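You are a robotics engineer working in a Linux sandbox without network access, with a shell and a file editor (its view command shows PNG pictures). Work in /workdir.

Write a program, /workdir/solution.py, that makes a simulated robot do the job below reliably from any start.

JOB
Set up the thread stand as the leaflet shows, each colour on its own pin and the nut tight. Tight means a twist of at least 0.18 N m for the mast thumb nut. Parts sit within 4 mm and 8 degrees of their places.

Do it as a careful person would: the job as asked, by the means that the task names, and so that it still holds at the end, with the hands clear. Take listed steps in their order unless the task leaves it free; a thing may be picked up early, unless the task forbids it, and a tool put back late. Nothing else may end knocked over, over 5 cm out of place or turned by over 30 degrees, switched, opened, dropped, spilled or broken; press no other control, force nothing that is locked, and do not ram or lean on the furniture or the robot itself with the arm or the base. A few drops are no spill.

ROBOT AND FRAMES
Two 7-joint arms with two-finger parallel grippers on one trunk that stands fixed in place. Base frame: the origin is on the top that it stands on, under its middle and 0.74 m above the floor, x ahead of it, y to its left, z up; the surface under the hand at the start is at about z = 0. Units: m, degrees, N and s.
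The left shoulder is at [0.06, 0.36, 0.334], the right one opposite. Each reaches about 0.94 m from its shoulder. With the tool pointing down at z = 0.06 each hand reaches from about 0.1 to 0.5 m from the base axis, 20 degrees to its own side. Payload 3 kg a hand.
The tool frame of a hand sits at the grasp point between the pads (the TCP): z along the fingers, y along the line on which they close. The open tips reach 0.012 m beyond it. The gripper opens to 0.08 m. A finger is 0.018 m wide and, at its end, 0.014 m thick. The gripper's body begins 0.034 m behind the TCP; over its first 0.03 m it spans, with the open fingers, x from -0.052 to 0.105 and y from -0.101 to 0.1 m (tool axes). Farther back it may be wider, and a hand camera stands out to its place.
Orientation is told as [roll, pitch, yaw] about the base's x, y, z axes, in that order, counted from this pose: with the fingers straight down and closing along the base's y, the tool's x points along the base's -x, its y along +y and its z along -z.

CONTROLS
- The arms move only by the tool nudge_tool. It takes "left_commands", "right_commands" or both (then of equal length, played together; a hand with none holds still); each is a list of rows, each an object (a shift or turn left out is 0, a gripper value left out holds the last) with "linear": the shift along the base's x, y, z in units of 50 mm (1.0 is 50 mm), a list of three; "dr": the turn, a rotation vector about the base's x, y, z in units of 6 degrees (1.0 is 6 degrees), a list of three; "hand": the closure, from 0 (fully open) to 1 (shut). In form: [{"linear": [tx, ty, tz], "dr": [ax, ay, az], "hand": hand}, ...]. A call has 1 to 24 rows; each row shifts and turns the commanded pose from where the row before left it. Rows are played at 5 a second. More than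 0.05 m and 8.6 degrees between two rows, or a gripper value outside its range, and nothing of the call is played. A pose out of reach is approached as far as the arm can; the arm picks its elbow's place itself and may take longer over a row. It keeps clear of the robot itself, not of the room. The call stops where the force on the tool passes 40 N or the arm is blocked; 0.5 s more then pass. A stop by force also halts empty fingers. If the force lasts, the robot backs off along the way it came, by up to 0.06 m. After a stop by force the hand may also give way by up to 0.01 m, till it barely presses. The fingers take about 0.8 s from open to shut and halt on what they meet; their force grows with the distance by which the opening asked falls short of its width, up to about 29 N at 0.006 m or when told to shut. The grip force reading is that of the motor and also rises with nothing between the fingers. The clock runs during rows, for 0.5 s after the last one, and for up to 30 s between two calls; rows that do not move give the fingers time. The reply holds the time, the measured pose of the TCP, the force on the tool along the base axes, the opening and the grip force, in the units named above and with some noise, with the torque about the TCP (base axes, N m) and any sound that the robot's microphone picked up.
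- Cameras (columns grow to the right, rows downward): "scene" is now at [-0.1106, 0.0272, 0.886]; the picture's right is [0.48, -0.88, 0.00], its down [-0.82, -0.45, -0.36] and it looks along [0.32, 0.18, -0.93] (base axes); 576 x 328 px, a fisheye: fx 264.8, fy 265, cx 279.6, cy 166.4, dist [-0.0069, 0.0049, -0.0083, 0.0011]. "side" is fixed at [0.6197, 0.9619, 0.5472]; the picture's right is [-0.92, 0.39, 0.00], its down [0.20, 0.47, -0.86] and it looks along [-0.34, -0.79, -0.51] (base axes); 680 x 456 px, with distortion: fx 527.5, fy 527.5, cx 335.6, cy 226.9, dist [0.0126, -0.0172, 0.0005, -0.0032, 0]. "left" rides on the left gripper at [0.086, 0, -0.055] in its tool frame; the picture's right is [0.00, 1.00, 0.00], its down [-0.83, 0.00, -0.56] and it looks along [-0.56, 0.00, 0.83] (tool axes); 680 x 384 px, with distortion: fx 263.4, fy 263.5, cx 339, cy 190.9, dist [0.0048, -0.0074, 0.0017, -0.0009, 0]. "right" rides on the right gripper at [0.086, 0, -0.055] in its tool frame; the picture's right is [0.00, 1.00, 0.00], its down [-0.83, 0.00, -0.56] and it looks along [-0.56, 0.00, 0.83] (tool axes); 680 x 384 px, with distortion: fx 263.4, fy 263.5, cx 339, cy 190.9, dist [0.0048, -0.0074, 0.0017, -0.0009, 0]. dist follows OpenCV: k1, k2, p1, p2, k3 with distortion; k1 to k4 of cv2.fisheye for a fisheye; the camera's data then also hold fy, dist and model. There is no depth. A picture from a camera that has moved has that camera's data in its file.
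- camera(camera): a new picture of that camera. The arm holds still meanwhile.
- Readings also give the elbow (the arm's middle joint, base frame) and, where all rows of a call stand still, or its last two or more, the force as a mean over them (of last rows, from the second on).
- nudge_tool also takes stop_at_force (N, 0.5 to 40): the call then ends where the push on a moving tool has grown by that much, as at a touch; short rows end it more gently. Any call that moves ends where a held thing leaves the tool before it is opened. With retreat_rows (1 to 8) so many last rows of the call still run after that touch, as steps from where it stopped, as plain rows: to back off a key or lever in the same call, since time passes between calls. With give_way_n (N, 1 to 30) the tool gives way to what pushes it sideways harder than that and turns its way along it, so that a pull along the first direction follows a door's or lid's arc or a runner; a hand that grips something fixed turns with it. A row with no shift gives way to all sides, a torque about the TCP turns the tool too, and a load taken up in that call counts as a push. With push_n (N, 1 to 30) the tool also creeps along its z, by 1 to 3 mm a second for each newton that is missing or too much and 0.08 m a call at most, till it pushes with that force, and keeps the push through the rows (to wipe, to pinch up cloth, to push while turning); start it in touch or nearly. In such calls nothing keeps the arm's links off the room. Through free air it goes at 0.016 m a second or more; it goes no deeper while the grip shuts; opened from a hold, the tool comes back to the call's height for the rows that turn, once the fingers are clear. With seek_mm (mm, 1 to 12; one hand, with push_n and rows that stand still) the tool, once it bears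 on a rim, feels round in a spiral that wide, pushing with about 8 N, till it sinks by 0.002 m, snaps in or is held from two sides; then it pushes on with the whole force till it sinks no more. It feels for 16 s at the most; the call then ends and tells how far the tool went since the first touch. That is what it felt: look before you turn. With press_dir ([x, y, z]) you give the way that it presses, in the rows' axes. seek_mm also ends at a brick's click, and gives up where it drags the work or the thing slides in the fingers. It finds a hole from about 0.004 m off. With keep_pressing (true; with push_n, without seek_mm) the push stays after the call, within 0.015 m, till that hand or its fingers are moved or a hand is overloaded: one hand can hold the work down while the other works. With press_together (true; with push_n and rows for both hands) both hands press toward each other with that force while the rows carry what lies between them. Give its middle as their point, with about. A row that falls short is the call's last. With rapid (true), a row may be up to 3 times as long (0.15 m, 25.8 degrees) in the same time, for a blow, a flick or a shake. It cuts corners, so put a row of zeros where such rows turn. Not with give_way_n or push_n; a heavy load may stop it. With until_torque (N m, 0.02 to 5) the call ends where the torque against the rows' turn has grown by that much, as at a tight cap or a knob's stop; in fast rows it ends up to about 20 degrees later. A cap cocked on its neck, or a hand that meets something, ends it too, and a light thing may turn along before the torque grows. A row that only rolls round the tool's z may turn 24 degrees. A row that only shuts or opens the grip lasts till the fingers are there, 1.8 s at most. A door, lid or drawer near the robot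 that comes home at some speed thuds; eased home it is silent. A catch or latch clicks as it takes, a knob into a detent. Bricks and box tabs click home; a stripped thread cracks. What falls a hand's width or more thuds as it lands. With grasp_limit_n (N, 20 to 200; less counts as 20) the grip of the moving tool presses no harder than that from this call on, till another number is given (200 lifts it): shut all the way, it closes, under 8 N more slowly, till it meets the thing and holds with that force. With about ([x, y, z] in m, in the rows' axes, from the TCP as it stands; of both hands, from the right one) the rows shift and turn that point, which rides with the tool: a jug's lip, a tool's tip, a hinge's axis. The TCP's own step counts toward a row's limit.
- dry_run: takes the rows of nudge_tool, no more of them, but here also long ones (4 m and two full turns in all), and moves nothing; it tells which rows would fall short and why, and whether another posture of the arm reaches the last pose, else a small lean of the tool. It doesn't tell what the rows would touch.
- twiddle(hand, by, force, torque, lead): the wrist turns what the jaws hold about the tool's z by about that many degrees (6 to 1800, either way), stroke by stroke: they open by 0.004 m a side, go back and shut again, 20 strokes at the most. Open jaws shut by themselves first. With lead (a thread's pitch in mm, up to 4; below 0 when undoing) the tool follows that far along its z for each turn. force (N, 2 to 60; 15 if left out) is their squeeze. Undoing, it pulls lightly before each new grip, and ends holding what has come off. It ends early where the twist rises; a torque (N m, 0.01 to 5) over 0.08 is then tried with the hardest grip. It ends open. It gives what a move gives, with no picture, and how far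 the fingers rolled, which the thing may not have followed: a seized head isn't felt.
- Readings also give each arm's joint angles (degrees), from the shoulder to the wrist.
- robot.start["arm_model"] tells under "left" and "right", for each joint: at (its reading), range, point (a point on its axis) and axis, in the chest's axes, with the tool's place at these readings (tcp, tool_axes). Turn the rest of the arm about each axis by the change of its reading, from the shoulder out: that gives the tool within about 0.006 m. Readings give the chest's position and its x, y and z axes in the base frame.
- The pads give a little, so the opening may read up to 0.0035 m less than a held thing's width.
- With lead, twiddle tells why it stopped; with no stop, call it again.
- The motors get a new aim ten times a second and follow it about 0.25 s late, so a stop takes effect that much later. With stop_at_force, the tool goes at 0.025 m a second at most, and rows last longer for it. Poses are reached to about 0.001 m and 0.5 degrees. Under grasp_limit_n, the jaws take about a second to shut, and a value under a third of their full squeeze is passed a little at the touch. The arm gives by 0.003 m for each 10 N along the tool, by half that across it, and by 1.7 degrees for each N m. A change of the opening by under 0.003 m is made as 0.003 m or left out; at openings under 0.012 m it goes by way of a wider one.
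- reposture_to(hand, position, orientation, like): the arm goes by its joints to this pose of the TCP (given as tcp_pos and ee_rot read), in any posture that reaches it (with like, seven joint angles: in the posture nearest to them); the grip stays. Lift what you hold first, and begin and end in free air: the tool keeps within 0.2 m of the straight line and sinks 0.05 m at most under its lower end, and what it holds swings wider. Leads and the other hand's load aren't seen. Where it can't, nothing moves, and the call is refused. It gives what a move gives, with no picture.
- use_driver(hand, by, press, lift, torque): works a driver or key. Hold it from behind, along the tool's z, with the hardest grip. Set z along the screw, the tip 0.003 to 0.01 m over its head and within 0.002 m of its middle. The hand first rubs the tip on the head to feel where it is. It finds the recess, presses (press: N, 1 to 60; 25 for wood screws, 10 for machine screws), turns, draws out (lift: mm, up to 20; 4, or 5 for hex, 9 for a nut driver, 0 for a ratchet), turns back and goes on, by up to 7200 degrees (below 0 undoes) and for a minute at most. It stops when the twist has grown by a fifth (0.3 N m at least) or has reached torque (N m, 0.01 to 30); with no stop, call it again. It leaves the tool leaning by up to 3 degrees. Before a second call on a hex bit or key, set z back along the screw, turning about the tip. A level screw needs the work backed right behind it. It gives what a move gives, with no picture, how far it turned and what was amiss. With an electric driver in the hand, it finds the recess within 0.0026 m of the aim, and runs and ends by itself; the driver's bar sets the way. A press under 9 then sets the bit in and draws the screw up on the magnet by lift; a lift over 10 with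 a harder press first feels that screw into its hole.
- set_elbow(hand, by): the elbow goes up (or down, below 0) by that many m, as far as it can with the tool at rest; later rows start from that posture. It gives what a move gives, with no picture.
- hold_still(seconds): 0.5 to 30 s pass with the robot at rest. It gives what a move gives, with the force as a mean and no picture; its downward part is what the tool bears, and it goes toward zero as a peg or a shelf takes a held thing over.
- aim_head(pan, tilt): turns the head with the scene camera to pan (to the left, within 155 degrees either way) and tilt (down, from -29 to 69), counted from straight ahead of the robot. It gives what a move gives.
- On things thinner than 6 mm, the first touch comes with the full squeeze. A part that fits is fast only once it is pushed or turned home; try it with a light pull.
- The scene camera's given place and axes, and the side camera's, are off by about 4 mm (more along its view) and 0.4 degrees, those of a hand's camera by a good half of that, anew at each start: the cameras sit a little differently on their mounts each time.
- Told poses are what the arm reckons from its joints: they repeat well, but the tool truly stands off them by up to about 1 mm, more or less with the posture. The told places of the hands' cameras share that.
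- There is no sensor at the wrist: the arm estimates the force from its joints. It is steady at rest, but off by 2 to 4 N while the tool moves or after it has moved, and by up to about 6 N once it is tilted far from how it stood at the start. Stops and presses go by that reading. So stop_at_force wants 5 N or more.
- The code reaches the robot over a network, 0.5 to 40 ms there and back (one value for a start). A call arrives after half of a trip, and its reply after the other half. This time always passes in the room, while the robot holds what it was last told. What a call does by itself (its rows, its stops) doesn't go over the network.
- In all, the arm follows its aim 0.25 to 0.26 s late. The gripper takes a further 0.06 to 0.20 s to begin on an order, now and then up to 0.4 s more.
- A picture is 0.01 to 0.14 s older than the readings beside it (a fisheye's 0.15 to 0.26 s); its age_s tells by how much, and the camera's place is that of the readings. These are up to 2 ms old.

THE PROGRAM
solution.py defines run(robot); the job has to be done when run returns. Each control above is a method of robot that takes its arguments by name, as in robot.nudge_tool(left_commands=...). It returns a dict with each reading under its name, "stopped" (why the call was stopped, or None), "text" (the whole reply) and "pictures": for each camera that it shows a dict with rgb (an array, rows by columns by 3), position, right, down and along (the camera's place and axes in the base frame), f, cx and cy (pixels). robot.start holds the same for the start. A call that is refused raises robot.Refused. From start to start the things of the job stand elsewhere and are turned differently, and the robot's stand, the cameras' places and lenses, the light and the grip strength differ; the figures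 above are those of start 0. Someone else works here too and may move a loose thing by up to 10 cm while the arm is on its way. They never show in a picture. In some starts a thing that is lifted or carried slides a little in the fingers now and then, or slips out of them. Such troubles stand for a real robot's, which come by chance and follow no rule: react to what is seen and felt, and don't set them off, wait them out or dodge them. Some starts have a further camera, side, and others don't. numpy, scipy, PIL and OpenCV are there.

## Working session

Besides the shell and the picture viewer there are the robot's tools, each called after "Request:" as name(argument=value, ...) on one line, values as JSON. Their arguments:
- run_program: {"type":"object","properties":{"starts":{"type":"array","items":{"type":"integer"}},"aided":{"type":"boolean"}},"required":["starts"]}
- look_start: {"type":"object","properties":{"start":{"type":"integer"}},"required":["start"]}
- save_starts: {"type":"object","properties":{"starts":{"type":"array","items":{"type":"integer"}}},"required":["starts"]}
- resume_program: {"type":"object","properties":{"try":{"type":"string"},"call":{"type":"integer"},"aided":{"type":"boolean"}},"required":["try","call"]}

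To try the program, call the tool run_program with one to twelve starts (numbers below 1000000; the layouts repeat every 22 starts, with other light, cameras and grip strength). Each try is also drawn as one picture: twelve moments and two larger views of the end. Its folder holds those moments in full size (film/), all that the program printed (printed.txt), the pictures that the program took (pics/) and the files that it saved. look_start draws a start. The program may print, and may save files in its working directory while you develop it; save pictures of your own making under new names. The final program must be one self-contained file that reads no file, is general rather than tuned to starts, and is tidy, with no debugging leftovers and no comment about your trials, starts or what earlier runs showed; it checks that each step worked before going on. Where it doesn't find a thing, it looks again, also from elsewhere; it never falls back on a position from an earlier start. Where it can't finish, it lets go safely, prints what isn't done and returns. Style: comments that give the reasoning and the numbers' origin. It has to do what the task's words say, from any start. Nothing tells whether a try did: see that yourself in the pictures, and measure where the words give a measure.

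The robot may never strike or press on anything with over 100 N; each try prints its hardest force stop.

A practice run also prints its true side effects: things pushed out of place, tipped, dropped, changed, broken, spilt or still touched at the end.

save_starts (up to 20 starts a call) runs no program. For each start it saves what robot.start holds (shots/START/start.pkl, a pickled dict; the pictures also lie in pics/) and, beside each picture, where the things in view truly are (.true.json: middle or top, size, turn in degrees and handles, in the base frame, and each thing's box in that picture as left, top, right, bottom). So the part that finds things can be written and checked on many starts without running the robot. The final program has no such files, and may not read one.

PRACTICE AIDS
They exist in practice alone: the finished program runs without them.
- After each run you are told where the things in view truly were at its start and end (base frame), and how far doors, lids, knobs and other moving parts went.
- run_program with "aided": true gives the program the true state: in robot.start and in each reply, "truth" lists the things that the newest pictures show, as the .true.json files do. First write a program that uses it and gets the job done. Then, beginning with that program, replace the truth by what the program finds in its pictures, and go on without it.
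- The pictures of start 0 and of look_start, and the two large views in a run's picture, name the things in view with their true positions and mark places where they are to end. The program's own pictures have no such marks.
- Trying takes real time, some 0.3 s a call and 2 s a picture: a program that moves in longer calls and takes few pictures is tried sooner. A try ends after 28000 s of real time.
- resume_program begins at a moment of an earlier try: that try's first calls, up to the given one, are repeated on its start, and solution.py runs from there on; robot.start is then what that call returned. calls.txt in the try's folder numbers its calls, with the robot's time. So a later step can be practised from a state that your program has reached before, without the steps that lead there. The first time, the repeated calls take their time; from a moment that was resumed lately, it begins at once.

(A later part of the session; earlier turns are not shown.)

```bash
cd /workdir/dev; cat src/5_arm.py src/6_room.py
```

```text
# ---------------------------------------------------------------------- arms

# Balls that wrap the links: (joint that carries it, x, y, z from the shoulder, radius), with all
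# joints at 0 and so the arm straight up. They follow the arm's published outline.
LINK_BALLS = np.array([
    (0, 0, 0, -.17, .06), (0, 0, -.02, -.09, .06), (0, 0, -.07, 0, .06), (1, 0, .07, 0, .06),
    (1, 0, 0, 0, .06), (1, 0, .025, .08, .06), (1, 0, 0, .15, .06), (2, 0, 0, .21, .058),
    (2, .035, .015, .265, .06), (2, .0825, .055, .316, .058), (3, .0825, -.055, .316, .058),
    (3, .0825, 0, .316, .058), (3, .035, -.015, .37, .06), (3, 0, 0, .42, .058),
    (4, 0, 0, .47, .058), (4, 0, .045, .52, .052), (4, 0, .08, .58, .04), (4, 0, .085, .64, .042),
    (4, 0, .075, .70, .056), (5, 0, .01, .70, .055), (5, -.045, 0, .70, .052),
    (5, -.088, 0, .665, .05), (5, -.088, 0, .715, .05)])
# The same for the flange and, roughly, the hand: (x, y, z, radius) in the tool's frame.
HAND_BALLS = np.array([
    (0, 0, -.135, .047), (0, .06, -.125, .034), (0, -.066, -.067, .04), (0, -.022, -.067, .04),
    (0, .022, -.067, .04), (0, .066, -.067, .04), (.086, 0, -.062, .022), (.055, 0, -.08, .015),
    (-.03, 0, -.065, .028), (0, -.045, -.01, .022), (0, .045, -.01, .022)])
RADII = np.r_[LINK_BALLS[:, 4], HAND_BALLS[:, 3]]
TRUNK, MOVING, WRIST = slice(0, 8), slice(2, None), slice(17, None)  # of these balls
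LINKS = slice(7, len(LINK_BALLS) + 2)  # the hand itself is checked by the finer model below


def shell(low, high, spacing):
    """Points on a box: close together on the side of the fingers, wider apart on the others."""
    def grid(gap):
        lines = [np.linspace(a, b, int(np.ceil((b - a) / gap)) + 1) for a, b in zip(low, high)]
        return np.stack(np.meshgrid(*lines), axis=-1).reshape(-1, 3)

    fine, coarse = grid(spacing), grid(1.5 * spacing)
    walls = (coarse[:, :2] == low[:2]).any(axis=1) | (coarse[:, :2] == high[:2]).any(axis=1)
    return np.r_[fine[fine[:, 2] == high[2]], coarse[walls & (coarse[:, 2] < high[2])]]


# The palm, its hub, the rear block, the camera's strut and the camera, as felt against a pin, plus
# 2 mm. The points are too close for a pin to pass between.
BODY = np.r_[shell((-.022, -.102, -.095), (.022, .102, -.034), .007),
             shell((-.032, -.035, -.11), (.032, .035, -.05), .009),
             shell((-.054, -.022, -.095), (-.034, .022, -.043), .009),
             shell((.034, -.012, -.095), (.074, .012, -.068), .009),
             shell((.074, -.02, -.09), (.106, .02, -.053), .009)]


def hand_points(gap):
    finger = np.array([(x, gap / 2 + share * (0.0171 - 0.26 * z), z) for x in (-.0095, 0, .0095)
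                       for share in (0, 0.5, 1) for z in np.linspace(-0.034, 0.012, 7)])
    return np.r_[finger, finger * [1, -1, 1], BODY]


class Arm:
    """The kinematics of an arm. Postures are arrays (n, 7), with the same signs for both arms."""

    def __init__(self, model, chest):
        points, axes = carry(chest, np.array(model['point'])), unit(np.array(model['axis'])) @ chest[:3, :3].T
        self.set_axes(points, axes)
        links = self.links(-np.radians([model['at']]))[0]
        axes = np.einsum('jab,jb->ja', links[:, :3, :3], axes)
        self.signs = np.where(axes[:, 2] < -0.9, -1, 1)  # one arm counts its rolling joints the other way
        self.set_axes(carry(links, points[:, None])[:, 0], axes * self.signs[:, None])
        self.limits = np.sort(np.radians(model['range']) * self.signs[:, None], axis=1).T
        tool = pose(model['tcp'], turn(turn_of(np.array(model['tool_axes']).T)))
        self.tool = links[-1] @ chest @ tool
        self.shoulder = np.r_[self.points[0, :2], self.points[1, 2]]
        self.carriers = np.r_[LINK_BALLS[:, 0], np.full(len(HAND_BALLS), 6)].astype(int)
        self.centres = np.r_[LINK_BALLS[:, 1:4] + self.shoulder, carry(self.tool, HAND_BALLS[:, :3])]

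    def set_axes(self, points, axes):
        self.points, self.axes = points, axes
        self.screws = np.zeros((7, 4, 4))
        self.screws[:, :3, :3] = np.cross(np.eye(3), axes[:, None])
        self.screws[:, :3, 3] = np.cross(points, axes)

    def links(self, postures):
        angles = postures[..., None, None]
        links = np.eye(4) + np.sin(angles) * self.screws + (1 - np.cos(angles)) * (self.screws @ self.screws)
        for joint in range(1, 7):
            links[:, joint] = links[:, joint - 1] @ links[:, joint]
        return links

    def tools(self, postures):
        return self.links(postures)[:, -1] @ self.tool

    def balls(self, postures):
        return carry(self.links(postures)[:, self.carriers], self.centres[:, None])[:, :, 0]

    def solve(self, postures, goals, rounds=2, damping=1e-5):
        """Move to the goals by the least joint motion, as the robot's own controller does.

        Returns the postures and whether each got there with 3 degrees to spare at every joint.
        """
        for left in range(rounds, -1, -1):
            links = self.links(postures)
            tools = links[:, -1] @ self.tool
            error = np.c_[goals[..., :3, 3] - tools[:, :3, 3],
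                          turn_of(goals[..., :3, :3] @ tools[:, :3, :3].swapaxes(1, 2))]
            if left == 0:
                spare = np.minimum(postures - self.limits[0], self.limits[1] - postures).min(axis=1)
                return postures, (np.linalg.norm(error, axis=1) < 2 * MM) & (spare > 3 * DEG)
            axes = np.einsum('njab,jb->nja', links[..., :3, :3], self.axes)
            levers = tools[:, None, :3, 3] - carry(links, self.points[:, None])[:, :, 0]
            effect = np.concatenate([np.cross(axes, levers), axes], axis=2)
            step = (effect @ np.linalg.solve(effect.swapaxes(1, 2) @ effect + damping * np.eye(6), error[..., None]))[..., 0]
            step /= np.maximum(1, abs(step).max(axis=1, keepdims=True) / 0.5)
            postures = np.clip(postures + step, *self.limits)

    def postures_for(self, goals):
        """Postures that reach the goals, with the elbow up or swung aside, and the goal of each."""
        wrists = goals[:, :3, 3] - 0.2 * goals[:, :3, 2] - self.shoulder
        bearing, far = np.arctan2(wrists[:, 1], wrists[:, 0]), np.hypot(wrists[:, 0], wrists[:, 1])
        seeds = []
        for swing in np.array([0, -35, 35, -70, 70]) * DEG:
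            seed = np.tile(np.radians([0, 0, 0, 0, 0, 60, 0.0]), (len(goals), 1))
            seed[:, 0], seed[:, 1], seed[:, 2], seed[:, 3] = bearing - swing, 2 * far - 0.7, swing, 3.3 - 2.4 * far
            seed = np.clip(seed, *self.limits)
            swung = self.tools(seed)[:, :3, :3].swapaxes(1, 2) @ goals[:, :3, :3]
            roll = np.arctan2(swung[:, 1, 0] - swung[:, 0, 1], swung[:, 0, 0] + swung[:, 1, 1])
            middle = self.limits[:, 6].mean()
            seed[:, 6] = (roll - middle + np.pi) % (2 * np.pi) - np.pi + middle
            seeds.append(np.clip(seed, *self.limits))
        which = np.tile(np.arange(len(goals)), len(seeds))
        postures, reached = self.solve(np.concatenate(seeds), goals[which], rounds=16, damping=1e-3)
        return postures[reached], which[reached]

    def strain(self, postures):
        """A cost: an elbow swung aside, a joint near its end, a stretched arm."""
        spare = np.minimum(postures - self.limits[0], self.limits[1] - postures)
        return (0.5 * postures[:, 2] ** 2 + 0.3 * postures[:, 4] ** 2 + ramp(spare, 20 * DEG, 0).sum(axis=1)
                + 2 * ramp(postures[:, 3], 75 * DEG, 35 * DEG))


# ----------------------------------------------------------------- workplace

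FAR = 3.0
TABLE_TOP = box([-FAR, -FAR, -1], [FAR, FAR, 0])
# Until the mast has been found, all of this space counts as taken: up to the mast's top on the
# table, the leaflet and the wall behind it, the shelf overhead, and the racking on the right.
UNSEEN = np.array([box([0.2, -FAR, 0], [FAR, FAR, 0.23]), box([0, -FAR, 0], [FAR, FAR, 0.13]),
                   box([0.6, -FAR, 0], [FAR, FAR, 0.26]), box([0.7, -FAR, 0], [FAR, FAR, FAR]),
                   box([0.275, -FAR, 0.71], [FAR, FAR, FAR]), box([0.275, 0.44, 0.645], [FAR, FAR, FAR]),
                   box([-FAR, -FAR, 0], [0.37, -0.66, FAR])])
# The workplace's furniture, measured from the foot of the mast's rest, which is built into it.
BOARD = (-0.275, 0.033, -0.078, 0.17)
FURNITURE = np.array([
    box([-0.121, -0.30, 0], [0.18, -0.099, 0.082]),  # the bin of cloths, with its round corner
    box([-0.141, -0.30, 0], [0, -0.119, 0.082]),
    frustum(0.021, 0, 0.021, 0.082, (-0.121, -0.119)),
    box([-0.282, -0.305, 0], [-0.138, -0.12, 0.035]),  # the tray of rags
    placed(box([-0.003, 0.08, -0.1], [0.3, 0.53, 0.325]), pose([0.06, 0, 0], about_y(30 * DEG))),  # the leaflet
    box([0.25, -FAR, 0], [FAR, FAR, FAR]),  # the wall
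    box([-0.16, -FAR, 0.71], [FAR, FAR, FAR]),  # the shelf, and the brackets at its ends
    box([-0.16, 0.90, 0.645], [FAR, 0.95, FAR]), box([-0.16, -0.65, 0.645], [FAR, -0.60, FAR])])
CLOTHS = box([-0.13, -0.29, 0], [0.17, -0.11, 0.16])  # they heap over the bin's rim; soft, but they blind a camera

# Anything loose may have been moved since it was last seen, so the hands cross above all of it.
LOOSE_TOP = BOARD_TOP + CONE.height
LOOSE = box([-FAR, -FAR, -1], [FAR, FAR, LOOSE_TOP])
SNUG, ROOMY = 2.5 * MM, 20 * MM  # the least room for the hand: going straight up or down, and across
# About how near the controller lets the balls come: to their own arm's trunk, to the other arm's
# trunk, to the rest of that arm, and to the robot's body.
MARGINS = (32 * MM, 10 * MM, 35 * MM, 28 * MM)


def room_left(points, solids, radii=0.0, most=0.05):
    """For each set of points (n, m, 3), its distance from the solids, up to the most that matters."""
    result = np.full(len(points), most)
    for index, cloud in enumerate(points):
        middle = (cloud.min(axis=0) + cloud.max(axis=0)) / 2
        size = np.sqrt(((cloud - middle) ** 2).sum(axis=1).max()) + np.max(radii) + most
        near = solids[plane_distances(middle[None], solids)[0].max(axis=1) < size]
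        if len(near):
            planes = near.swapaxes(0, 1).reshape(-1, 4).astype(np.float32)
            gaps = (planes[:, :3] @ cloud.T.astype(np.float32) + planes[:, 3:]).reshape(SIDES + 2, len(near), -1)
            result[index] = min(most, (gaps.max(axis=0).min(axis=0) - radii).min())
    return result


def ball_gaps(balls, radii, others, other_radii):
    apart = np.linalg.norm(balls[:, :, None] - others[:, None], axis=-1)
    return (apart - radii[:, None] - other_radii).min(axis=(1, 2))


class World:
    """What stands where, and what room that leaves the arms."""

    def __init__(self, start):
        chest = pose(start['chest position'], np.array(start['chest axes']).T)
        self.arms = {hand: Arm(start['arm_model'][hand], chest) for hand in HANDS}
        self.parts, self.rest, self.last_seen = [], None, {}
        self.fixtures, self.floors, self.cloths = NO_SOLIDS, TABLE_TOP[None], NO_SOLIDS
        self.margins = np.array(MARGINS)
        # The robot's still parts: the post of its head, which leans back, and the arms' feet.
        post = pose([-0.03, 0, 0.05], about_y(-9 * DEG))
        self.body = [frustum(0.05, 0, 0.05, 0.09, (-0.03, 0)), placed(frustum(0.025, 0, 0.025, 0.95), post),
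                     box([-0.16, -0.07, 0.03], [-0.03, 0.07, 0.09]), box([-0.25, -0.08, 0.82], [-0.06, 0.08, 1])]
        for arm in self.arms.values():
            foot = pose([*arm.shoulder[:2], 0])
            self.body += [placed(frustum(0.078, 0, 0.06, 0.14), foot),
                          placed(box([-0.155, -0.095, 0], [-0.02, 0.095, 0.07]), foot)]
        self.body = np.array(self.body)

    def furnish(self, mast):
        foot = pose([*mast.pose[:2, 3], 0])
        self.rest = Part(RACK, shifted(foot, UP * BOARD_TOP))
        racking = box([-FAR, -FAR, 0], [foot[0, 3] - 0.12, min(-0.66, foot[1, 3] - 0.30), FAR])
        self.fixtures = np.r_[placed(FURNITURE, foot), self.rest.solids(), [racking]]
        board = box([BOARD[0], BOARD[2], -1], [BOARD[1], BOARD[3], BOARD_TOP])
        self.floors, self.cloths = np.array([TABLE_TOP, placed(board, foot)]), placed([CLOTHS], foot)

    def forget(self, part):
        self.parts.remove(part)
        self.last_seen[part.shape] = part.middle

    def obstacles(self, without=None):
        return np.r_[self.fixtures if self.rest else UNSEEN, solids_of([part for part in self.parts if part is not without])]

    def levels(self, point, reach=0.015):
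        """The heights on which a loose part may rest, within reach of a point."""
        spots = np.r_[Shape.corners(reach, reach, 4 * MM, point[:2]), [[*point[:2], 4 * MM]]]
        plate = solids_of([part for part in self.parts if part.shape is BASE])
        on_plate, on_board, levels = inside(spots, plate), inside(spots, self.floors[1:]), set()
        if on_plate.any():
            tops = [part.pose[2, 3] + part.shape.height for part in self.parts
                    if part.shape is not MAST and part.pose[2, 3] > 0.012 and inside(part.pose[None, :3, 3] * [1, 1, 0], plate)]
            levels |= {PLATE_TOP * MM} | {np.mean([top for top in tops if abs(top - other) < 5 * MM]) - SAG for other in tops}
        if on_board.any():
            levels.add(BOARD_TOP)
        if not (on_plate | on_board).all():  # the left board isn't mapped; it begins beyond the base
            levels |= {0} if self.rest and point[1] < self.rest.pose[1, 3] + 0.36 else {0, BOARD_TOP, SLAT_TOP}
        return np.array(sorted(levels)) + SAG

    def self_room(self, hand, postures, idle):
        """The room to spare to each part of the robot; idle is the other arm's posture."""
        balls, others = self.arms[hand].balls(postures), self.arms[other_hand(hand)].balls(idle[None])
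        return np.array([ball_gaps(balls[:, WRIST], RADII[WRIST], balls[:, TRUNK], RADII[TRUNK]),
                         ball_gaps(balls[:, MOVING], RADII[MOVING], others[:, TRUNK], RADII[TRUNK]),
                         ball_gaps(balls[:, MOVING], RADII[MOVING], others[:, TRUNK.stop:], RADII[TRUNK.stop:]),
                         room_left(balls[:, LINKS.start:], self.body, RADII[LINKS.start:], 0.08)]) - self.margins[:, None]

    def shun(self, hand, postures, idle):
        """The controller has kept the arm from these postures: widen the margin that is tightest there."""
        rooms = self.self_room(hand, postures, idle).min(axis=1)
        if rooms.min() < 0.03:
            self.margins[rooms.argmin()] += max(0, rooms.min()) + 3 * MM


def other_hand(hand):
    return HANDS[hand == 'left']


# --------------------------------------------------------------------- paths

STEP = 0.03  # a row's length in free air, for 0.15 m/s
# The most that each joint turns in one move by the joints: over so little, the robot goes straight.
STRIDE = np.radians([30, 30, 30, 30, 45, 45, 90])


def leg(start, end, step=STEP):
    swing = np.linalg.norm(turn_of(end[:3, :3] @ start[:3, :3].T))
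    count = int(np.ceil(max(distance(start, end) / step, swing / (7.5 * DEG), 1)))
    return np.array([between(start, end, share) for share in np.arange(1, count + 1) / count])


def strides(start, end, share=1.0):
    count = int(np.ceil(abs((end - start) / STRIDE).max() / share + 1e-6))
    return np.linspace(start, end, count + 1)[1:]


def at_height(frame, z):
    return shifted(frame, UP * (z - frame[2, 3]))


# A pose that the tool might take. It comes down to it along slant, whose z is 1.
Option = namedtuple('Option', 'cost tool slant')


def station(option, cloud, level):
    """The pose on the way to an option at which the cloud is clear of the level and of all that might be loose."""
    rise = max(level, LOOSE_TOP) + ROOMY + 2 * MM - carry(option.tool, cloud)[:, 2].min()
    return shifted(option.tool, option.slant * max(0, rise))


class Planner:
    """Plans for one hand while the other arm stands still."""

    def __init__(self, world, hand, idle, without=None):
        self.world, self.hand, self.idle = world, hand, idle
        self.arm, self.solids = world.arms[hand], world.obstacles(without)

    def room(self, postures):
        """The room to spare round the links."""
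        outer = room_left(self.arm.balls(postures)[:, LINKS], np.r_[self.solids, self.world.floors], RADII[LINKS])
        return np.minimum(outer - 5 * MM, self.world.self_room(self.hand, postures, self.idle).min(axis=0))

    def stances(self, options, cloud, level):
        """The ways to hold one of the options, coming down to it from its station.

        Each is (cost, the option's index, the posture at the station); the cheapest come first.
        """
        if not options:
            return []
        tools = np.array([option.tool for option in options])
        tops = np.array([station(option, cloud, level) for option in options])
        postures, which = self.arm.postures_for(tools)
        cost, room = np.array([option.cost for option in options])[which] + self.arm.strain(postures), np.ones(len(which))
        for share in (0, 0.25, 0.5, 0.75, 1):
            keep = np.argsort(np.where(room > 0, cost, np.inf))[:min(40 if share else 200, (room > 0).sum())]
            if len(keep) == 0:
                return []
            which, cost = which[keep], cost[keep]
            postures, reached = self.arm.solve(postures[keep], (tools + share * (tops - tools))[which], rounds=3)
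            room = np.where(reached, np.minimum(room[keep], self.room(postures)), -1)
        cost += 2 * ramp(room, 0.02, 0)
        return [(cost[k], which[k], postures[k]) for k in np.argsort(cost) if room[k] > 0]

    def follow(self, posture, poses, least=0.0):
        """The posture after the tool has gone through the poses, or None if the arm can't follow."""
        for goal in poses:
            after, reached = self.arm.solve(posture[None], goal, rounds=3)
            if not reached[0] or abs(after - posture).max() > 25 * DEG or self.room(after)[0] < least:
                return None
            posture = after[0]
        return posture

    def way_out(self, posture, tool, cloud):
        """The posture and pose straight above these where the hand has room to cross, or the most it can get."""
        least = min(0.0, self.room(posture[None])[0] - 2 * MM)
        snug = min(SNUG, room_left(carry(tool[None], cloud), self.solids)[0] - MM)
        best = self.crossing_room(posture[None], cloud)[0], posture, tool
        while best[0] < 0 and tool[2, 3] < 0.45:
            tool = shifted(tool, UP * 0.015)
            posture = self.follow(posture, [tool], least)
            if posture is None or room_left(carry(tool[None], cloud), self.solids)[0] < snug:
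                break
            room = self.crossing_room(posture[None], cloud)[0]
            if room > best[0] + MM:
                best = room, posture, tool
        return best[1:]

    def crossing_room(self, postures, cloud):
        """The room to spare, with the hand ROOMY from everything and its fingers below the level."""
        tools = self.arm.tools(postures)
        hand = room_left(carry(tools, cloud[::3]), np.r_[self.solids, LOOSE[None]]) - ROOMY
        return np.where(tools[:, 2, 2] < -0.2, np.minimum(self.room(postures), hand), -1)

    def route(self, start, goal, cloud):
        """Postures a stride apart that lead to the goal, or None. The straight way is tried first,
        and then ways over postures that are scattered about it, ever more widely."""
        ends = np.array([start, goal])
        lacking = np.minimum(self.crossing_room(ends, cloud) - 2 * MM, 0)

        def free(postures):  # an end that lacks room may be left, as long as the room grows
            excuse = (lacking * ramp(cdist(postures / STRIDE, ends / STRIDE), 1.5, 0)).min(axis=1)
            return self.crossing_room(postures, cloud) >= excuse

        chance = np.random.default_rng()
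        for spread in (0, 0.5, 1.0, 1.5):
            nodes = start + chance.random((250 if spread else 0, 1)) * (goal - start)
            nodes = np.clip(nodes + spread * STRIDE * chance.normal(size=nodes.shape), *self.arm.limits + [[0.1], [-0.1]])
            nodes = np.r_[ends, nodes[free(nodes)]] if spread else ends
            lengths, checked = cdist(nodes / STRIDE, nodes / STRIDE) ** 1.5 + 1, set()
            for _ in range(60):
                before = dijkstra(lengths, indices=1, return_predecessors=True)[1]
                if before[0] < 0:
                    break
                hops = [(0, before[0])]
                while hops[-1][1] != 1:
                    hops.append((hops[-1][1], before[hops[-1][1]]))
                for a, b in set(hops) - checked:
                    checked.add((a, b))
                    if not free(strides(nodes[a], nodes[b], 0.1)).all():
                        lengths[a, b] = lengths[b, a] = 0
                if all(lengths[hop] for hop in hops):
                    return np.concatenate([strides(nodes[a], nodes[b]) for a, b in hops])
        return None
```

```bash
cd /workdir/dev; cat src/7_grips.py src/8_rig.py
```

```text
# ----------------------------------------------------------- grips and seats

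# Where the fingers take a part: (height of the TCP on its axis, width there, cost), in mm.
# Deep grips come first, since they leave room for a part to slide.
GRIPS = {PAD: [(14, 58, 0)], HOLDER: [(37, 36, 0), (46, 34, 1.5), (52, 33, 3)],
         CONE: [(92, 49, 0), (117, 29, 1), (70, 54, 1.5)], MAST: [(191, 10, 0), (150, 14, 1)],
         ARM: [(8, 20, 0), (12, 20, 1)], SPACER: [(14.5, 24, 0)], NUT: [(15.5, 25, 0)]}
LYING_GRIPS = {HOLDER: [(28, 38, 0)], MAST: [(160, 14, 0), (135, 14, 1)], SPACER: [(9, 24, 0)], NUT: [(11.5, 25, 0)]}
SPINS = {MAST: 4, ARM: 2}  # a square part is taken across its flats; a round one from any side
LEANS = (0, 10, -10, 20, -20, 32, -32, 45, -45, 60, -60, 75, -75, 90, -90, 110, -110, 135, -135)
TIPS = {shape: (0, 10, -10, 20, -20) for shape in (HOLDER, SPACER, NUT)}  # these topple only beyond 38 degrees


class Seat:
    """Where a part belongs, in the frame of what carries it (mm).

    entry is the height over the seat at which the part meets its pin or hole,
    lead how far it has to go on to be surely threaded, and drop how far it may
    slide by itself if the hand can't follow. play is the miss that still enters.
    """

    def __init__(self, name, shape, carrier, place, entry, lead, drop, play, degrees=0):
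        self.name, self.shape, self.carrier, self.part = name, shape, carrier, None
        self.local = pose(np.array(place) * MM, about_z(degrees * DEG))
        self.entry, self.lead, self.drop, self.play = np.array([entry, lead, drop, play]) * MM


def leaflet():
    """The seats in the leaflet's steps. Seen from the FRONT label, the cones are black and white
    in front and green and khaki behind; the lower arm serves black and khaki."""
    pins = {'black': (-1, 1), 'white': (-1, -1), 'green': (1, 1), 'khaki': (1, -1)}
    pins = {colour: np.array(side) * PIN_PITCH for colour, side in pins.items()}
    on_pad = PLATE_TOP + 10
    return [
        [Seat(f'pad for {colour}', PAD, BASE, [*pin, PLATE_TOP], PIN_TOP - PLATE_TOP, 7, 48, 2.5)
         for colour, pin in pins.items()],
        [Seat(f'holder for {colour}', HOLDER, BASE, [*pin, on_pad], PIN_TOP - on_pad, 7, 12, 1.8)
         for colour, pin in pins.items()],
        [Seat('mast', MAST, BASE, [0, 0, PLATE_TOP], 46 - PLATE_TOP, 8, 0, 2.5, degrees=45)],
        [Seat(colour, CONE, BASE, [*pin, on_pad], PIN_TOP - on_pad, 40, 0, 5) for colour, pin in pins.items()],
        [Seat('lower guide arm', ARM, MAST, [0, 0, 176], 44, 24, 12, 2.5, degrees=90)],
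        [Seat('spacer', SPACER, MAST, [0, 0, 182], 38, 24, 6, 2.5)],
        [Seat('upper guide arm', ARM, MAST, [0, 0, 200], 20, 18, 0, 2.5)],
        [Seat('nut', NUT, MAST, [0, 0, 206], 14, 5, 0, 1.4)]]


def spins(count):
    return [pose(axes=about_z(2 * np.pi * index / count)) for index in range(count)]


def grips(part):
    """For each grip: its cost, the tool's pose in the part's frame, the part's width there,
    and the tool poses that take the part so."""
    upright = tilt(part.pose) < 40 * DEG
    table = GRIPS[part.shape] if upright else LYING_GRIPS.get(part.shape, GRIPS[part.shape])
    holds = [(cost + abs(abs(lean) - (0 if upright else 45)) / 15,
              pose(UP * height * MM, about_y(lean * DEG) @ TOOL_DOWN), width * MM)
             for height, width, cost in table for lean in LEANS if abs(lean) <= 60 or not upright]
    return [(cost, hold, width, [part.pose @ spin @ hold for spin in spins(SPINS.get(part.shape, 36))])
            for cost, hold, width in sorted(holds, key=lambda grip: grip[0])]


def any_grips(part):
    """The same for a small part that is only to be moved: by its sides or by its ends, however it
    lies. The fingertips have to reach below its middle."""
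    holds, along = [], np.arctan2(*part.pose[1::-1, 0 if part.shape is ARM else 2])
    for lean in LEANS[:9]:
        for yaw in (quarter + askew for quarter in range(0, 360, 90) for askew in (0, 12, -12)):
            for back in np.array([0, 5, 9]) * MM:
                axes = about_z(along + yaw * DEG) @ about_y(lean * DEG) @ TOOL_DOWN
                tool = pose(part.middle - back * axes[:, 2], axes)
                hold = inverse(part.pose) @ tool
                width = np.ptp(part.shape.bulk @ hold[:3, 1])
                if width < 0.062:
                    holds.append((abs(lean) / 15 + back / (5 * MM) + bool(yaw % 90), hold, width, [tool]))
    return sorted(holds, key=lambda grip: grip[0])


def centred(shape, hold):
    """The hold after the jaws have shut: they draw the part to their middle. A round part is
    counted as turned so that they close along its y."""
    if shape not in SPINS:
        hold = pose(axes=about_z(np.arctan2(hold[0, 1], hold[1, 1]))) @ hold
    if abs(hold[2, 1]) > 0.5:  # held by its ends
        return shifted(hold, UP * (shape.height / 2 - hold[2, 3]))
    return shifted(hold, -hold[:3, 1] * (hold[:2, 1] @ hold[:2, 3]))


def standing_poses(spot):
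    return [pose(spot) @ spin for spin in spins(12)]


def lying_poses(part, spot):
    """The part at the spot as it lies now, facing any way."""
    lying = shifted(part.pose, -np.r_[part.middle[:2], lowest(part)])
    return [frame @ lying for frame in standing_poses(spot)]


def opening(width):
    return min(0.08, width + 0.011)


def usable(tool):
    """The fingers point downward, and close about level."""
    return tool[2, 2] < -np.cos(65 * DEG) and abs(tool[2, 1]) < np.sin(22 * DEG)


def hand_options(world, tools, gap, solids, rise_by=0.0, floor=0.0, most_lift=6 * MM, aslant=False):
    """Those tool poses that leave the hand room, down to them from straight above or, if that is
    allowed, along the fingers. A pose is raised as far as the table asks, and by up to rise_by
    for other things."""
    cloud, options = hand_points(gap), []
    for tool in filter(usable, tools):
        points = carry(tool, cloud)
        lift = max(0, 2 * MM - min(room_left(points[None], world.floors)[0], points[:, 2].min() - floor))
        if lift > most_lift + rise_by:
            continue
        cost, rise = np.inf, 0
        for extra in np.arange(lift, max(lift, rise_by) + MM / 2, 2 * MM):
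            if extra / (30 * MM) > cost:
                break
            room = room_left((points + UP * extra)[None], solids)[0]
            if room > SNUG:
                cost, rise = min((cost, rise), (3 * ramp(room, 7 * MM, SNUG) + extra / (30 * MM), extra))
        cost += 1.5 * inside(points[::8], world.cloths).any()
        slants = [(0, UP), (1, tool[:3, 2] / tool[2, 2])][:1 + (aslant and tool[2, 2] > -np.cos(8 * DEG))]
        for more, slant in slants if cost < np.inf else ():
            room = room_left(points + UP * rise + np.array([0.015, 0.04, 0.08])[:, None, None] * slant, solids).min()
            if room > SNUG:
                options.append(Option(cost + more + 2 * ramp(room, 12 * MM, SNUG) + lift / (3 * MM),
                                      shifted(tool, UP * rise), slant))
    return options


def pick_options(world, part, tools, width):
    on_slats = part.shape is ARM and lowest(part) > SLAT_TOP - 3 * MM
    lying_mast = part.shape is MAST and tilt(part.pose) > 40 * DEG  # the fingertips' corners will do for it
    return hand_options(world, tools, opening(width), world.obstacles(), floor=max(0, lowest(part) - 7 * MM * on_slats),
                        most_lift=(12 if lying_mast else 6) * MM, aslant=part.shape is not MAST or lying_mast)


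def place_options(world, part, goals, hold, width, drop, tips=(0,)):
    """Tool poses that put the part, held so, at one of the goal poses; or tipped by one of some
    angles, from which it falls square by itself."""
    options, solids = [], world.obstacles(part)
    for tip in tips:
        tipped = pose(axes=turn(hold[:3, 1] * tip * DEG))
        tipped = shifted(tipped, -UP * carry(tipped, part.shape.bulk)[:, 2].min() * (tip != 0))
        found = hand_options(world, [goal @ tipped @ hold for goal in goals], opening(width), solids, rise_by=drop)
        options += [option._replace(cost=option.cost + abs(tip) / 8) for option in found]
    return options


# --------------------------------------------------------------------- moves

TOUCH = 7  # N; the force reading is off by up to 4 N in motion
LENS, GAZE = np.array([0.086, 0, -0.055]), unit(np.array([-0.56, 0, 0.83]))  # of a hand camera


class Mishap(Exception):
    """A step didn't go as planned; it may be tried again."""


def viewpoint(target, away, yaw=0, pitch=0):
    """The tool pose whose camera looks at the target; at a pitch of 34 degrees it looks straight down."""
    axes = about_z(yaw * DEG) @ about_y(pitch * DEG) @ TOOL_DOWN
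    return pose(np.array(target) - axes @ (LENS + away * GAZE), axes)


def rows_along(poses):
    shifts = np.diff(poses[:, :3, 3], axis=0) / 0.05
    turns = turn_of(poses[1:, :3, :3] @ poses[:-1, :3, :3].swapaxes(1, 2)) / (6 * DEG)
    return [{'linear': shift, 'dr': swing} for shift, swing in zip(shifts.tolist(), turns.tolist())]


class Rig:
    """The robot. One hand works at a time, while the other is parked."""

    def __init__(self, robot):
        self.robot, self.readings = robot, robot.start
        self.world = World(robot.start)
        self.cameras = {hand: Camera() for hand in HANDS}
        self.hand, self.parked = None, {}
        self.load = None  # the part in the hand
        self.grasp, self.hold = None, None  # the tool's pose in its frame: when it was taken, and now

    @property
    def tool(self):
        axes = Rotation.from_euler('xyz', self.readings[f'{self.hand}_ee_rot'], degrees=True).as_matrix()
        return pose(self.readings[f'{self.hand}_tcp_pos'], axes @ TOOL_DOWN)

    @property
    def gap(self):
        return self.readings[f'{self.hand}_finger_gap']

    @property
    def cloud(self):
        """The points of the hand and its load, in the tool's frame."""
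        points = hand_points(self.gap)
        return np.r_[points, carry(inverse(self.hold), self.load.shape.bulk)] if self.load else points

    def posture(self, hand):
        return np.radians(self.readings[f'{hand}_joint angles']) * self.world.arms[hand].signs

    def planner(self):
        return Planner(self.world, self.hand, self.posture(other_hand(self.hand)), self.load)

    def shun(self, postures):
        self.world.shun(self.hand, postures, self.posture(other_hand(self.hand)))

    def call(self, control, **arguments):
        """Use a control of the robot; returns why it was stopped, or None."""
        try:
            self.readings = getattr(self.robot, control)(**arguments)
        except self.robot.Refused as refusal:
            if 'like' in arguments:
                self.shun(strides(self.posture(self.hand), np.radians(arguments['like']) * self.world.arms[self.hand].signs, 0.2))
            raise Mishap(f'{control} was refused: {refusal}') from refusal
        if self.load:
            self.load.pose = self.tool @ inverse(self.hold)
        return self.readings['stopped']

    def nudge(self, rows, **options):
        return self.act('nudge_tool', **{f'{self.hand}_commands': rows}, **options)

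    def act(self, control, **arguments):
        """The same, and see that the load is still there."""
        stopped = self.call(control, **arguments)
        if self.load and stopped:
            self.call('hold_still', seconds=1.2)  # jaws that have lost their load need this long to shut
        if self.load and self.gap < 4 * MM:
            part, self.load = self.load, None
            self.world.forget(part)
            raise Mishap(f'the {part.shape.name} has slipped out of the fingers')
        return stopped

    def move(self, poses, **options):
        """Go through the poses and let the arm settle. The rows are counted from the measured
        pose, which takes out what friction has left of the last move."""
        for first in range(0, len(poses), 20):
            path = np.r_[[self.tool], leg(self.tool, poses[first], 0.045), poses[first + 1:first + 20]]
            stopped = self.nudge(rows_along(path)[:22] + [{}] * 2, **options)
            if stopped:
                return stopped
            if distance(self.tool, path[-1]) > 8 * MM:
                self.shun(self.posture(self.hand)[None])
                raise Mishap(f'the {self.hand} arm fell short')
        return None

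    def go_straight(self, goal):
        stopped = distance(self.tool, goal) > 3 * MM and self.move(leg(self.tool, goal))
        if stopped:
            raise Mishap(f'the {self.hand} arm was stopped: {stopped}')

    def feel_to(self, goal, step=0.03, force=TOUCH):
        """Go straight and slowly, up to a touch; shorter steps touch more gently. True if it got there."""
        return not self.move(leg(self.tool, goal, step), stop_at_force=force)

    def set_gap(self, gap):
        if abs(gap - self.gap) > 2 * MM:
            self.nudge([{'hand': float(np.clip(1 - gap / 0.08, 0, 1))}, {}, {}])

    def release(self, gap):
        self.load = None
        self.set_gap(gap)

    def cross(self, postures):
        arm = self.world.arms[self.hand]
        for posture, tool in zip(postures, arm.tools(postures)):
            angles = Rotation.from_matrix(tool[:3, :3] @ TOOL_DOWN).as_euler('xyz', degrees=True)
            stopped = self.act('reposture_to', hand=self.hand, position=tool[:3, 3].tolist(),
                               orientation=angles.tolist(), like=np.degrees(posture * arm.signs).tolist())
            if stopped:
                raise Mishap(f'the {self.hand} arm was stopped: {stopped}')

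    def within_reach(self, goal):
        rows = rows_along(np.r_[[self.tool], leg(self.tool, goal)])
        return 'fall short' not in self.robot.dry_run(**{f'{self.hand}_commands': rows})['text']

    def approach(self, options, level=0.0, extra_cost=None):
        """Go to the station of the best of these options, and return its pose."""
        for _ in range(3):  # where the controller has kept the arm from a way, another is planned
            margins = self.world.margins.copy()
            try:
                return self.try_approach(options, level, extra_cost)
            except Mishap:
                if (margins == self.world.margins).all():
                    raise
        raise Mishap(f'the {self.hand} arm is kept from going there')

    def try_approach(self, options, level, extra_cost):
        planner, cloud = self.planner(), self.cloud
        extra_cost = extra_cost or (lambda posture: 0.1 * abs(posture - self.posture(self.hand)).sum())
        stances = sorted(planner.stances(options, cloud, level), key=lambda way: way[0] + extra_cost(way[2]))
        for _, index, posture in stances[:6]:
            goal, top = options[index].tool, station(options[index], cloud, level)
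            here, high = planner.way_out(self.posture(self.hand), self.tool, cloud)
            route = planner.route(here, planner.way_out(posture, top, cloud)[0], cloud)
            if route is not None:
                self.go_straight(high)
                self.cross(route)
                self.go_straight(top)
                if distance(top, goal) < MM or self.within_reach(goal):
                    return goal
        raise Mishap(f'the {self.hand} arm finds no way there')

    def go_to_any(self, tools):
        """Go to the first of these poses in free air that can be reached."""
        solids = np.r_[self.world.obstacles(self.load), LOOSE[None]]
        free = np.flatnonzero(room_left(carry(np.array(tools), self.cloud), solids) > ROOMY)
        self.approach([Option(0.4 * rank, tools[index], UP) for rank, index in enumerate(free)])

    def park(self):
        side = 1 if self.hand == 'left' else -1
        self.go_to_any([pose([x, side * y, z], TOOL_DOWN) for z in (0.3, 0.34) for x in (0.38, 0.44) for y in (0.5, 0.45)])
        self.parked[self.hand] = self.posture(self.hand)

    def use(self, hand):
        if hand != self.hand:
            self.hand = other_hand(hand)
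            self.park()
            self.hand = hand

    def look(self):
        picture = self.robot.camera(camera=self.hand)['pictures'][self.hand]
        return View(picture, self.cameras[self.hand], self.tool, self.gap)
```

```bash
cd /workdir/dev; cat -n src/9a_watch.py
```

```text
     1	# ------------------------------------------------------------- keeping watch
     2	
     3	# In the order in which they are searched for: what is tall hides what is low.
     4	COUNTS = {BASE: 1, MAST: 1, CONE: 4, HOLDER: 4, ARM: 2, PAD: 4, NUT: 1, SPACER: 1}
     5	GONE = 0.3  # a part that the picture supports less than this is not where it was
     6	STRIPS = {'right': (-0.42, -0.22, -0.02), 'left': (0.08, 0.3, 0.52)}  # y of the overview's pictures
     7	# The threads, on a cone's shoulder: brightness against the table, and blue against green.
     8	THREADS = {'black': (0.19, 1.05), 'green': (0.29, 0.61), 'khaki': (0.66, 0.71), 'white': (0.9, 1.0)}
     9	SHOULDER = Shape.circle(18.5, 101.6, count=24)[0]
    10	# How far a part may be from where it is thought to be: in the jaws (tool's axes), the mast in its
    11	# socket, and a part on its pin.
    12	IN_HAND = [1.5 * MM, MM, 1.5 * MM, 0.5 * DEG, 2 * DEG, DEG]
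    13	IN_SOCKET = [1.5 * MM, 1.5 * MM, 0.7 * MM, 0.7 * DEG, 0.7 * DEG, 2 * DEG]
    14	SLIDES = [(0, 0), (0, 4), (4, 0), (-4, 0), (0, -4), (0, 8), (0, 14), (0, 20), (0, 27), (0, 34)]  # mm along x and z
    15	ON_PIN = [1.5 * MM, 1.5 * MM, 4 * MM, DEG, DEG, 4 * DEG]
    16	
    17	
    18	def around(point, reach):
    19	    return point[0] - reach, point[0] + reach, point[1] - reach, point[1] + reach
    20	
    21	
    22	def thread_misfit(cone, colour):
    23	    level, blue = np.median(cone.tints, axis=0) if cone.tints else THREADS[colour]
    24	    return (np.log(level / THREADS[colour][0]) / 0.3) ** 2 + ((blue - THREADS[colour][1]) / 0.08) ** 2
    25	
    26	
    27	class Watch(Rig):
    28	    """Finds the parts, and keeps track of them."""
    29	
    30	    def __init__(self, robot):
    31	        super().__init__(robot)
    32	        self.steps = leaflet()
    33	        self.seats = [seat for step in self.steps for seat in step]
    34	        self.overviews = 0
    35	
    36	    def known(self, shape):
    37	        return [part for part in self.world.parts if part.shape is shape]
    38	
    39	    def loose(self, shape):
    40	        return [part for part in self.known(shape) if all(seat.part is not part for seat in self.seats)]
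    41	
    42	    def carrier(self, seat):
    43	        return self.known(seat.carrier)[0]
    44	
    45	    def place_of(self, seat):
    46	        return self.carrier(seat).pose @ seat.local
    47	
    48	    def in_view(self, part):
    49	        """What may hide a part; a load is among each picture's own screens."""
    50	        fixed = [self.world.rest] if self.world.rest else []
    51	        return [other for other in self.world.parts + fixed if other is not part and other is not self.load]
    52	
    53	    def carry_along(self, moved, before):
    54	        """What sits on the base moves with it, and the mast with all that it carries."""
    55	        change = moved.pose @ inverse(before)
    56	        for seat in self.seats:
    57	            if seat.part not in (None, moved) and (moved.shape is BASE or MAST in (seat.shape, seat.carrier)):
    58	                seat.part.pose = change @ seat.part.pose
    59	
    60	    def views_from(self, stations):
    61	        """A picture from each list of alternative tool poses, as far as the arm gets there."""
    62	        views = []
    63	        for tools in stations:
    64	            try:
    65	                self.go_to_any(tools)
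    66	                views.append(self.look())
    67	            except Mishap as mishap:
    68	                print(f'A picture is left out: {mishap}')
    69	        return views
    70	
    71	    def overview(self, hand, pitch):
    72	        """Pictures of this hand's half of the table, from other places each time."""
    73	        dx, dy = 0.05 * np.sin(2.4 * self.overviews), 0.06 * np.sin(1.3 * self.overviews)
    74	        x = 0.5 - 0.18 * pitch / 20 + dx
    75	        self.use(hand)
    76	        self.set_gap(0.08)
    77	        strips = sorted(STRIPS[hand], key=lambda y: abs(y - self.tool[1, 3]))
    78	        return self.views_from([[viewpoint((x + ahead, share * y + dy, 0), 0.41 - pitch * MM + higher, pitch=pitch)
    79	                                 for share in (1, 0.85) for ahead in (0, 0.05) for higher in (0, 0.03)]
    80	                                for y in strips])
    81	
    82	    def overviews_by_both(self):
    83	        """Steeply down, which shows the flat parts best; and aslant, for the tall ones."""
    84	        first = self.hand or 'right'
    85	        views = [self.overview(hand, pitch) for hand in (first, other_hand(first)) for pitch in (20, 0)]
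    86	        self.overviews += 1
    87	        return views[0] + views[2], views[1] + views[3]
    88	
    89	    def views_round(self, point, away):
    90	        """Two pictures of a spot, with the hand turned far apart."""
    91	        return self.views_from([[viewpoint(point, away + more, side * yaw) for more in (0, 0.05, 0.1)
    92	                                 for yaw in (60, 80, 40, 20)] for side in (1, -1)])
    93	
    94	    def find(self, shape, views, area=TABLE):
    95	        """Add those parts of a shape that are missing, as far as the pictures show them."""
    96	        count, others = COUNTS[shape] - len(self.known(shape)), self.in_view(None)
    97	        if shape in (CONE, ARM):  # these are laid out on the left: those pictures first, to save time
    98	            views = sorted(views, key=lambda view: view.camera is not self.cameras['left'])
    99	        furniture = self.world.furniture if self.world.rest else NO_SOLIDS
   100	        found = search(shape, count, views, others, furniture, area) if count else []
   101	        # From afar, a nut on its side can pass for a standing one. The mast is first sought in its rest.
   102	        if count and self.world.rest and (shape is NUT or sum(part.score > SURE for part in found) < count):
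   103	            found = distinct(found + search(shape, count, views, others, furniture, area, fallen=True))[:count]
   104	        for part in found:  # seen from afar, a part may seem to be sunk into the table
   105	            sunk = min(0, room_left(carry(part.pose[None], part.shape.bulk), self.world.floors)[0])
   106	            part.pose = shifted(part.pose, -UP * sunk)
   107	        self.world.parts += found
   108	        for view in views if shape is CONE else []:
   109	            self.note_threads(view)
   110	
   111	    def note_threads(self, view):
   112	        for cone in self.loose(CONE):
   113	            spots = carry(cone.pose, SHOULDER)
   114	            spots = spots[view.sees(spots, solids_of(self.world.parts))]
   115	            if len(spots) > 8:
   116	                rgb = np.median(view.colours(spots), axis=0) + 1
   117	                cone.tints.append((rgb.mean() / view.light, rgb[2] / rgb[1]))
   118	
   119	    def calibrate(self, views):
   120	        """Fit a camera's offset on its mount, together with the base that its pictures show."""
   121	        base = self.known(BASE)[0]
   122	        if views:
   123	            fit(base, views, self.in_view(base), LEVEL, (8, 6, 4, 3, 2, 2),
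   124	                prior=at_height(levelled(base.pose), 0), camera=views[0].camera)
   125	
   126	    def survey(self):
   127	        """Find the base and calibrate on it; find the mast, which tells where the furniture is;
   128	        calibrate from nearer by; and find the rest."""
   129	        for self.hand in HANDS:  # a hand may start close to the wall or low over the mast
   130	            self.feel_to(pose([min(self.tool[0, 3], 0.5), self.tool[1, 3], 0.29], self.tool[:3, :3]))
   131	        down, aslant = [], []
   132	        while not self.known(MAST):
   133	            if self.overviews == 3:
   134	                raise Unfinished('the base or the mast was not found')
   135	            down, aslant = self.overviews_by_both()
   136	            self.find(BASE, down + aslant)
   137	            if self.known(BASE):
   138	                for camera in self.cameras.values():
   139	                    self.calibrate([view for view in down + aslant if view.camera is camera])
   140	                self.find(MAST, aslant + down)
   141	        self.world.furnish(self.known(MAST)[0])
   142	        for hand in (self.hand, other_hand(self.hand)):
   143	            self.use(hand)
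   144	            near = self.views_round(self.known(BASE)[0].middle, 0.25)
   145	            for view in near:
   146	                self.watch(view)
   147	            self.calibrate(near + [view for view in down + aslant if view.camera is self.cameras[hand]])
   148	        for _ in range(2):
   149	            for shape in COUNTS:
   150	                self.find(shape, down + aslant)
   151	            if len(self.world.parts) == sum(COUNTS.values()) or self.overviews > 1:
   152	                break
   153	            down, aslant = self.overviews_by_both()
   154	
   155	    def hunt(self, shape):
   156	        """Look for a missing part: first where one was last seen, then all over the table."""
   157	        before = len(self.known(shape))
   158	        spot = self.world.last_seen.pop(shape, None)
   159	        if spot is not None:
   160	            spot = np.r_[np.clip(spot[0], 0.2, 0.5), spot[1], 0]
   161	            self.use('left' if spot[1] > 0 else 'right')
   162	            self.set_gap(0.08)
   163	            above = [viewpoint(spot + [ahead, 0, 0], away, pitch=34) for away in (0.33, 0.38) for ahead in (0, 0.05)]
   164	            self.find(shape, self.views_from([above]) + self.views_round(spot, 0.3), around(spot, 0.2))
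   165	        for _ in range(2):
   166	            if len(self.known(shape)) == before:
   167	                down, aslant = self.overviews_by_both()
   168	                self.find(shape, down + aslant)
   169	        if len(self.known(shape)) == before:
   170	            raise Unfinished(f'a {shape.name} was not found')
   171	
   172	    def watch(self, view):
   173	        """Follow those loose things in the picture that someone has moved."""
   174	        for part in [part for shape in COUNTS for part in self.loose(shape) if part is not self.load]:
   175	            if distance(part.pose, view.pose) > 0.42:
   176	                continue
   177	            others = self.in_view(part)
   178	            score, shown = best_fit(Part(part.shape, part.pose), [view], others, [(part.pose, LEVEL, 0)], (5, 3, 2), 1.3)
   179	            if shown > 0.5 and score < GONE + 0.1:
   180	                for again in search(part.shape, 1, [view], others, self.world.furniture, around(part.middle, 0.13)):
   181	                    if again.score > max(0.5, score + 0.25):
   182	                        before, part.pose = part.pose, again.pose
   183	                        if part.shape is BASE:
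   184	                            self.carry_along(part, before)
   185	        self.note_threads(view)
   186	
   187	    def track(self, seat, views):
   188	        """Fit the base to close pictures; and for a seat on the mast, which has play in its socket,
   189	        also the mast or the topmost guide arm, which hides it."""
   190	        marks = [(self.known(BASE)[0], LEVEL)]
   191	        if seat.carrier is MAST:
   192	            below = self.seats[:self.seats.index(seat)]
   193	            marks.append(([other.part for other in below if other.shape in (MAST, ARM)][-1], IN_SOCKET))
   194	        for part, spread in marks:
   195	            before = part.pose
   196	            score, shown = best_fit(part, views, self.in_view(part), [(before, spread, 0)], (8, 5, 3, 2, 2), 1.5)
   197	            if score < GONE or shown < 0.25:
   198	                part.pose = before
   199	                if shown > 0.3 * len(views) and part is marks[-1][0]:
   200	                    raise Mishap(f'the {part.shape.name} is not where it was')
   201	            self.carry_along(part, before)
   202	
   203	    def look_at_load(self):
   204	        """A picture, from which the load's place in the jaws is measured: it may have slid."""
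   205	        view, tool = self.look(), self.tool
   206	        # The foam pads squash; the fingers' own pads give 1.4 mm on them.
   207	        part = Part(PAD.squeezed(self.gap + 1.4 * MM) if self.load.shape is PAD else self.load.shape, None)
   208	        slides = [pose(np.array([x, 0, z]) * MM, about_y(angle * DEG))
   209	                  for angle in (0, 8, -8, 16, -16) for x, z in SLIDES]
   210	        holds = [self.grasp, self.hold] + [self.grasp @ inverse(slide) for slide in slides[1:]]
   211	        trials = [(tool @ inverse(hold), (tool[:3, :3], IN_HAND), 0.05 * (index == 0)) for index, hold in enumerate(holds)]
   212	        self.load.score, _ = best_fit(part, [view], [], trials, (8, 5, 3, 2, 2), slack=1.5, enough=SURE)
   213	        if part.score < GONE:
   214	            raise Mishap(f'the {part.shape.name} is not seen in the jaws')
   215	        self.load.pose, self.hold = part.pose, inverse(part.pose) @ tool
   216	        view.screens = np.r_[view.screens, part.solids()]
   217	        return view
   218	
   219	    def sits(self, seat, views):
   220	        """Fit the seat's part, at any height on its pin. True if it is home."""
   221	        part, place = seat.part, self.place_of(seat)
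   222	        trials = [(shifted(place, UP * height), ON_PIN, 0.1 * (height == 0))
   223	                  for height in np.arange(0, seat.entry, 5 * MM)]
   224	        score, _ = best_fit(part, views, self.in_view(part), trials, (6, 4, 3, 2), 1.5, enough=SURE)
   225	        if score < GONE or distance(part.pose, place) > 4 * MM:
   226	            return False
   227	        part.pose = place
   228	        return True
```

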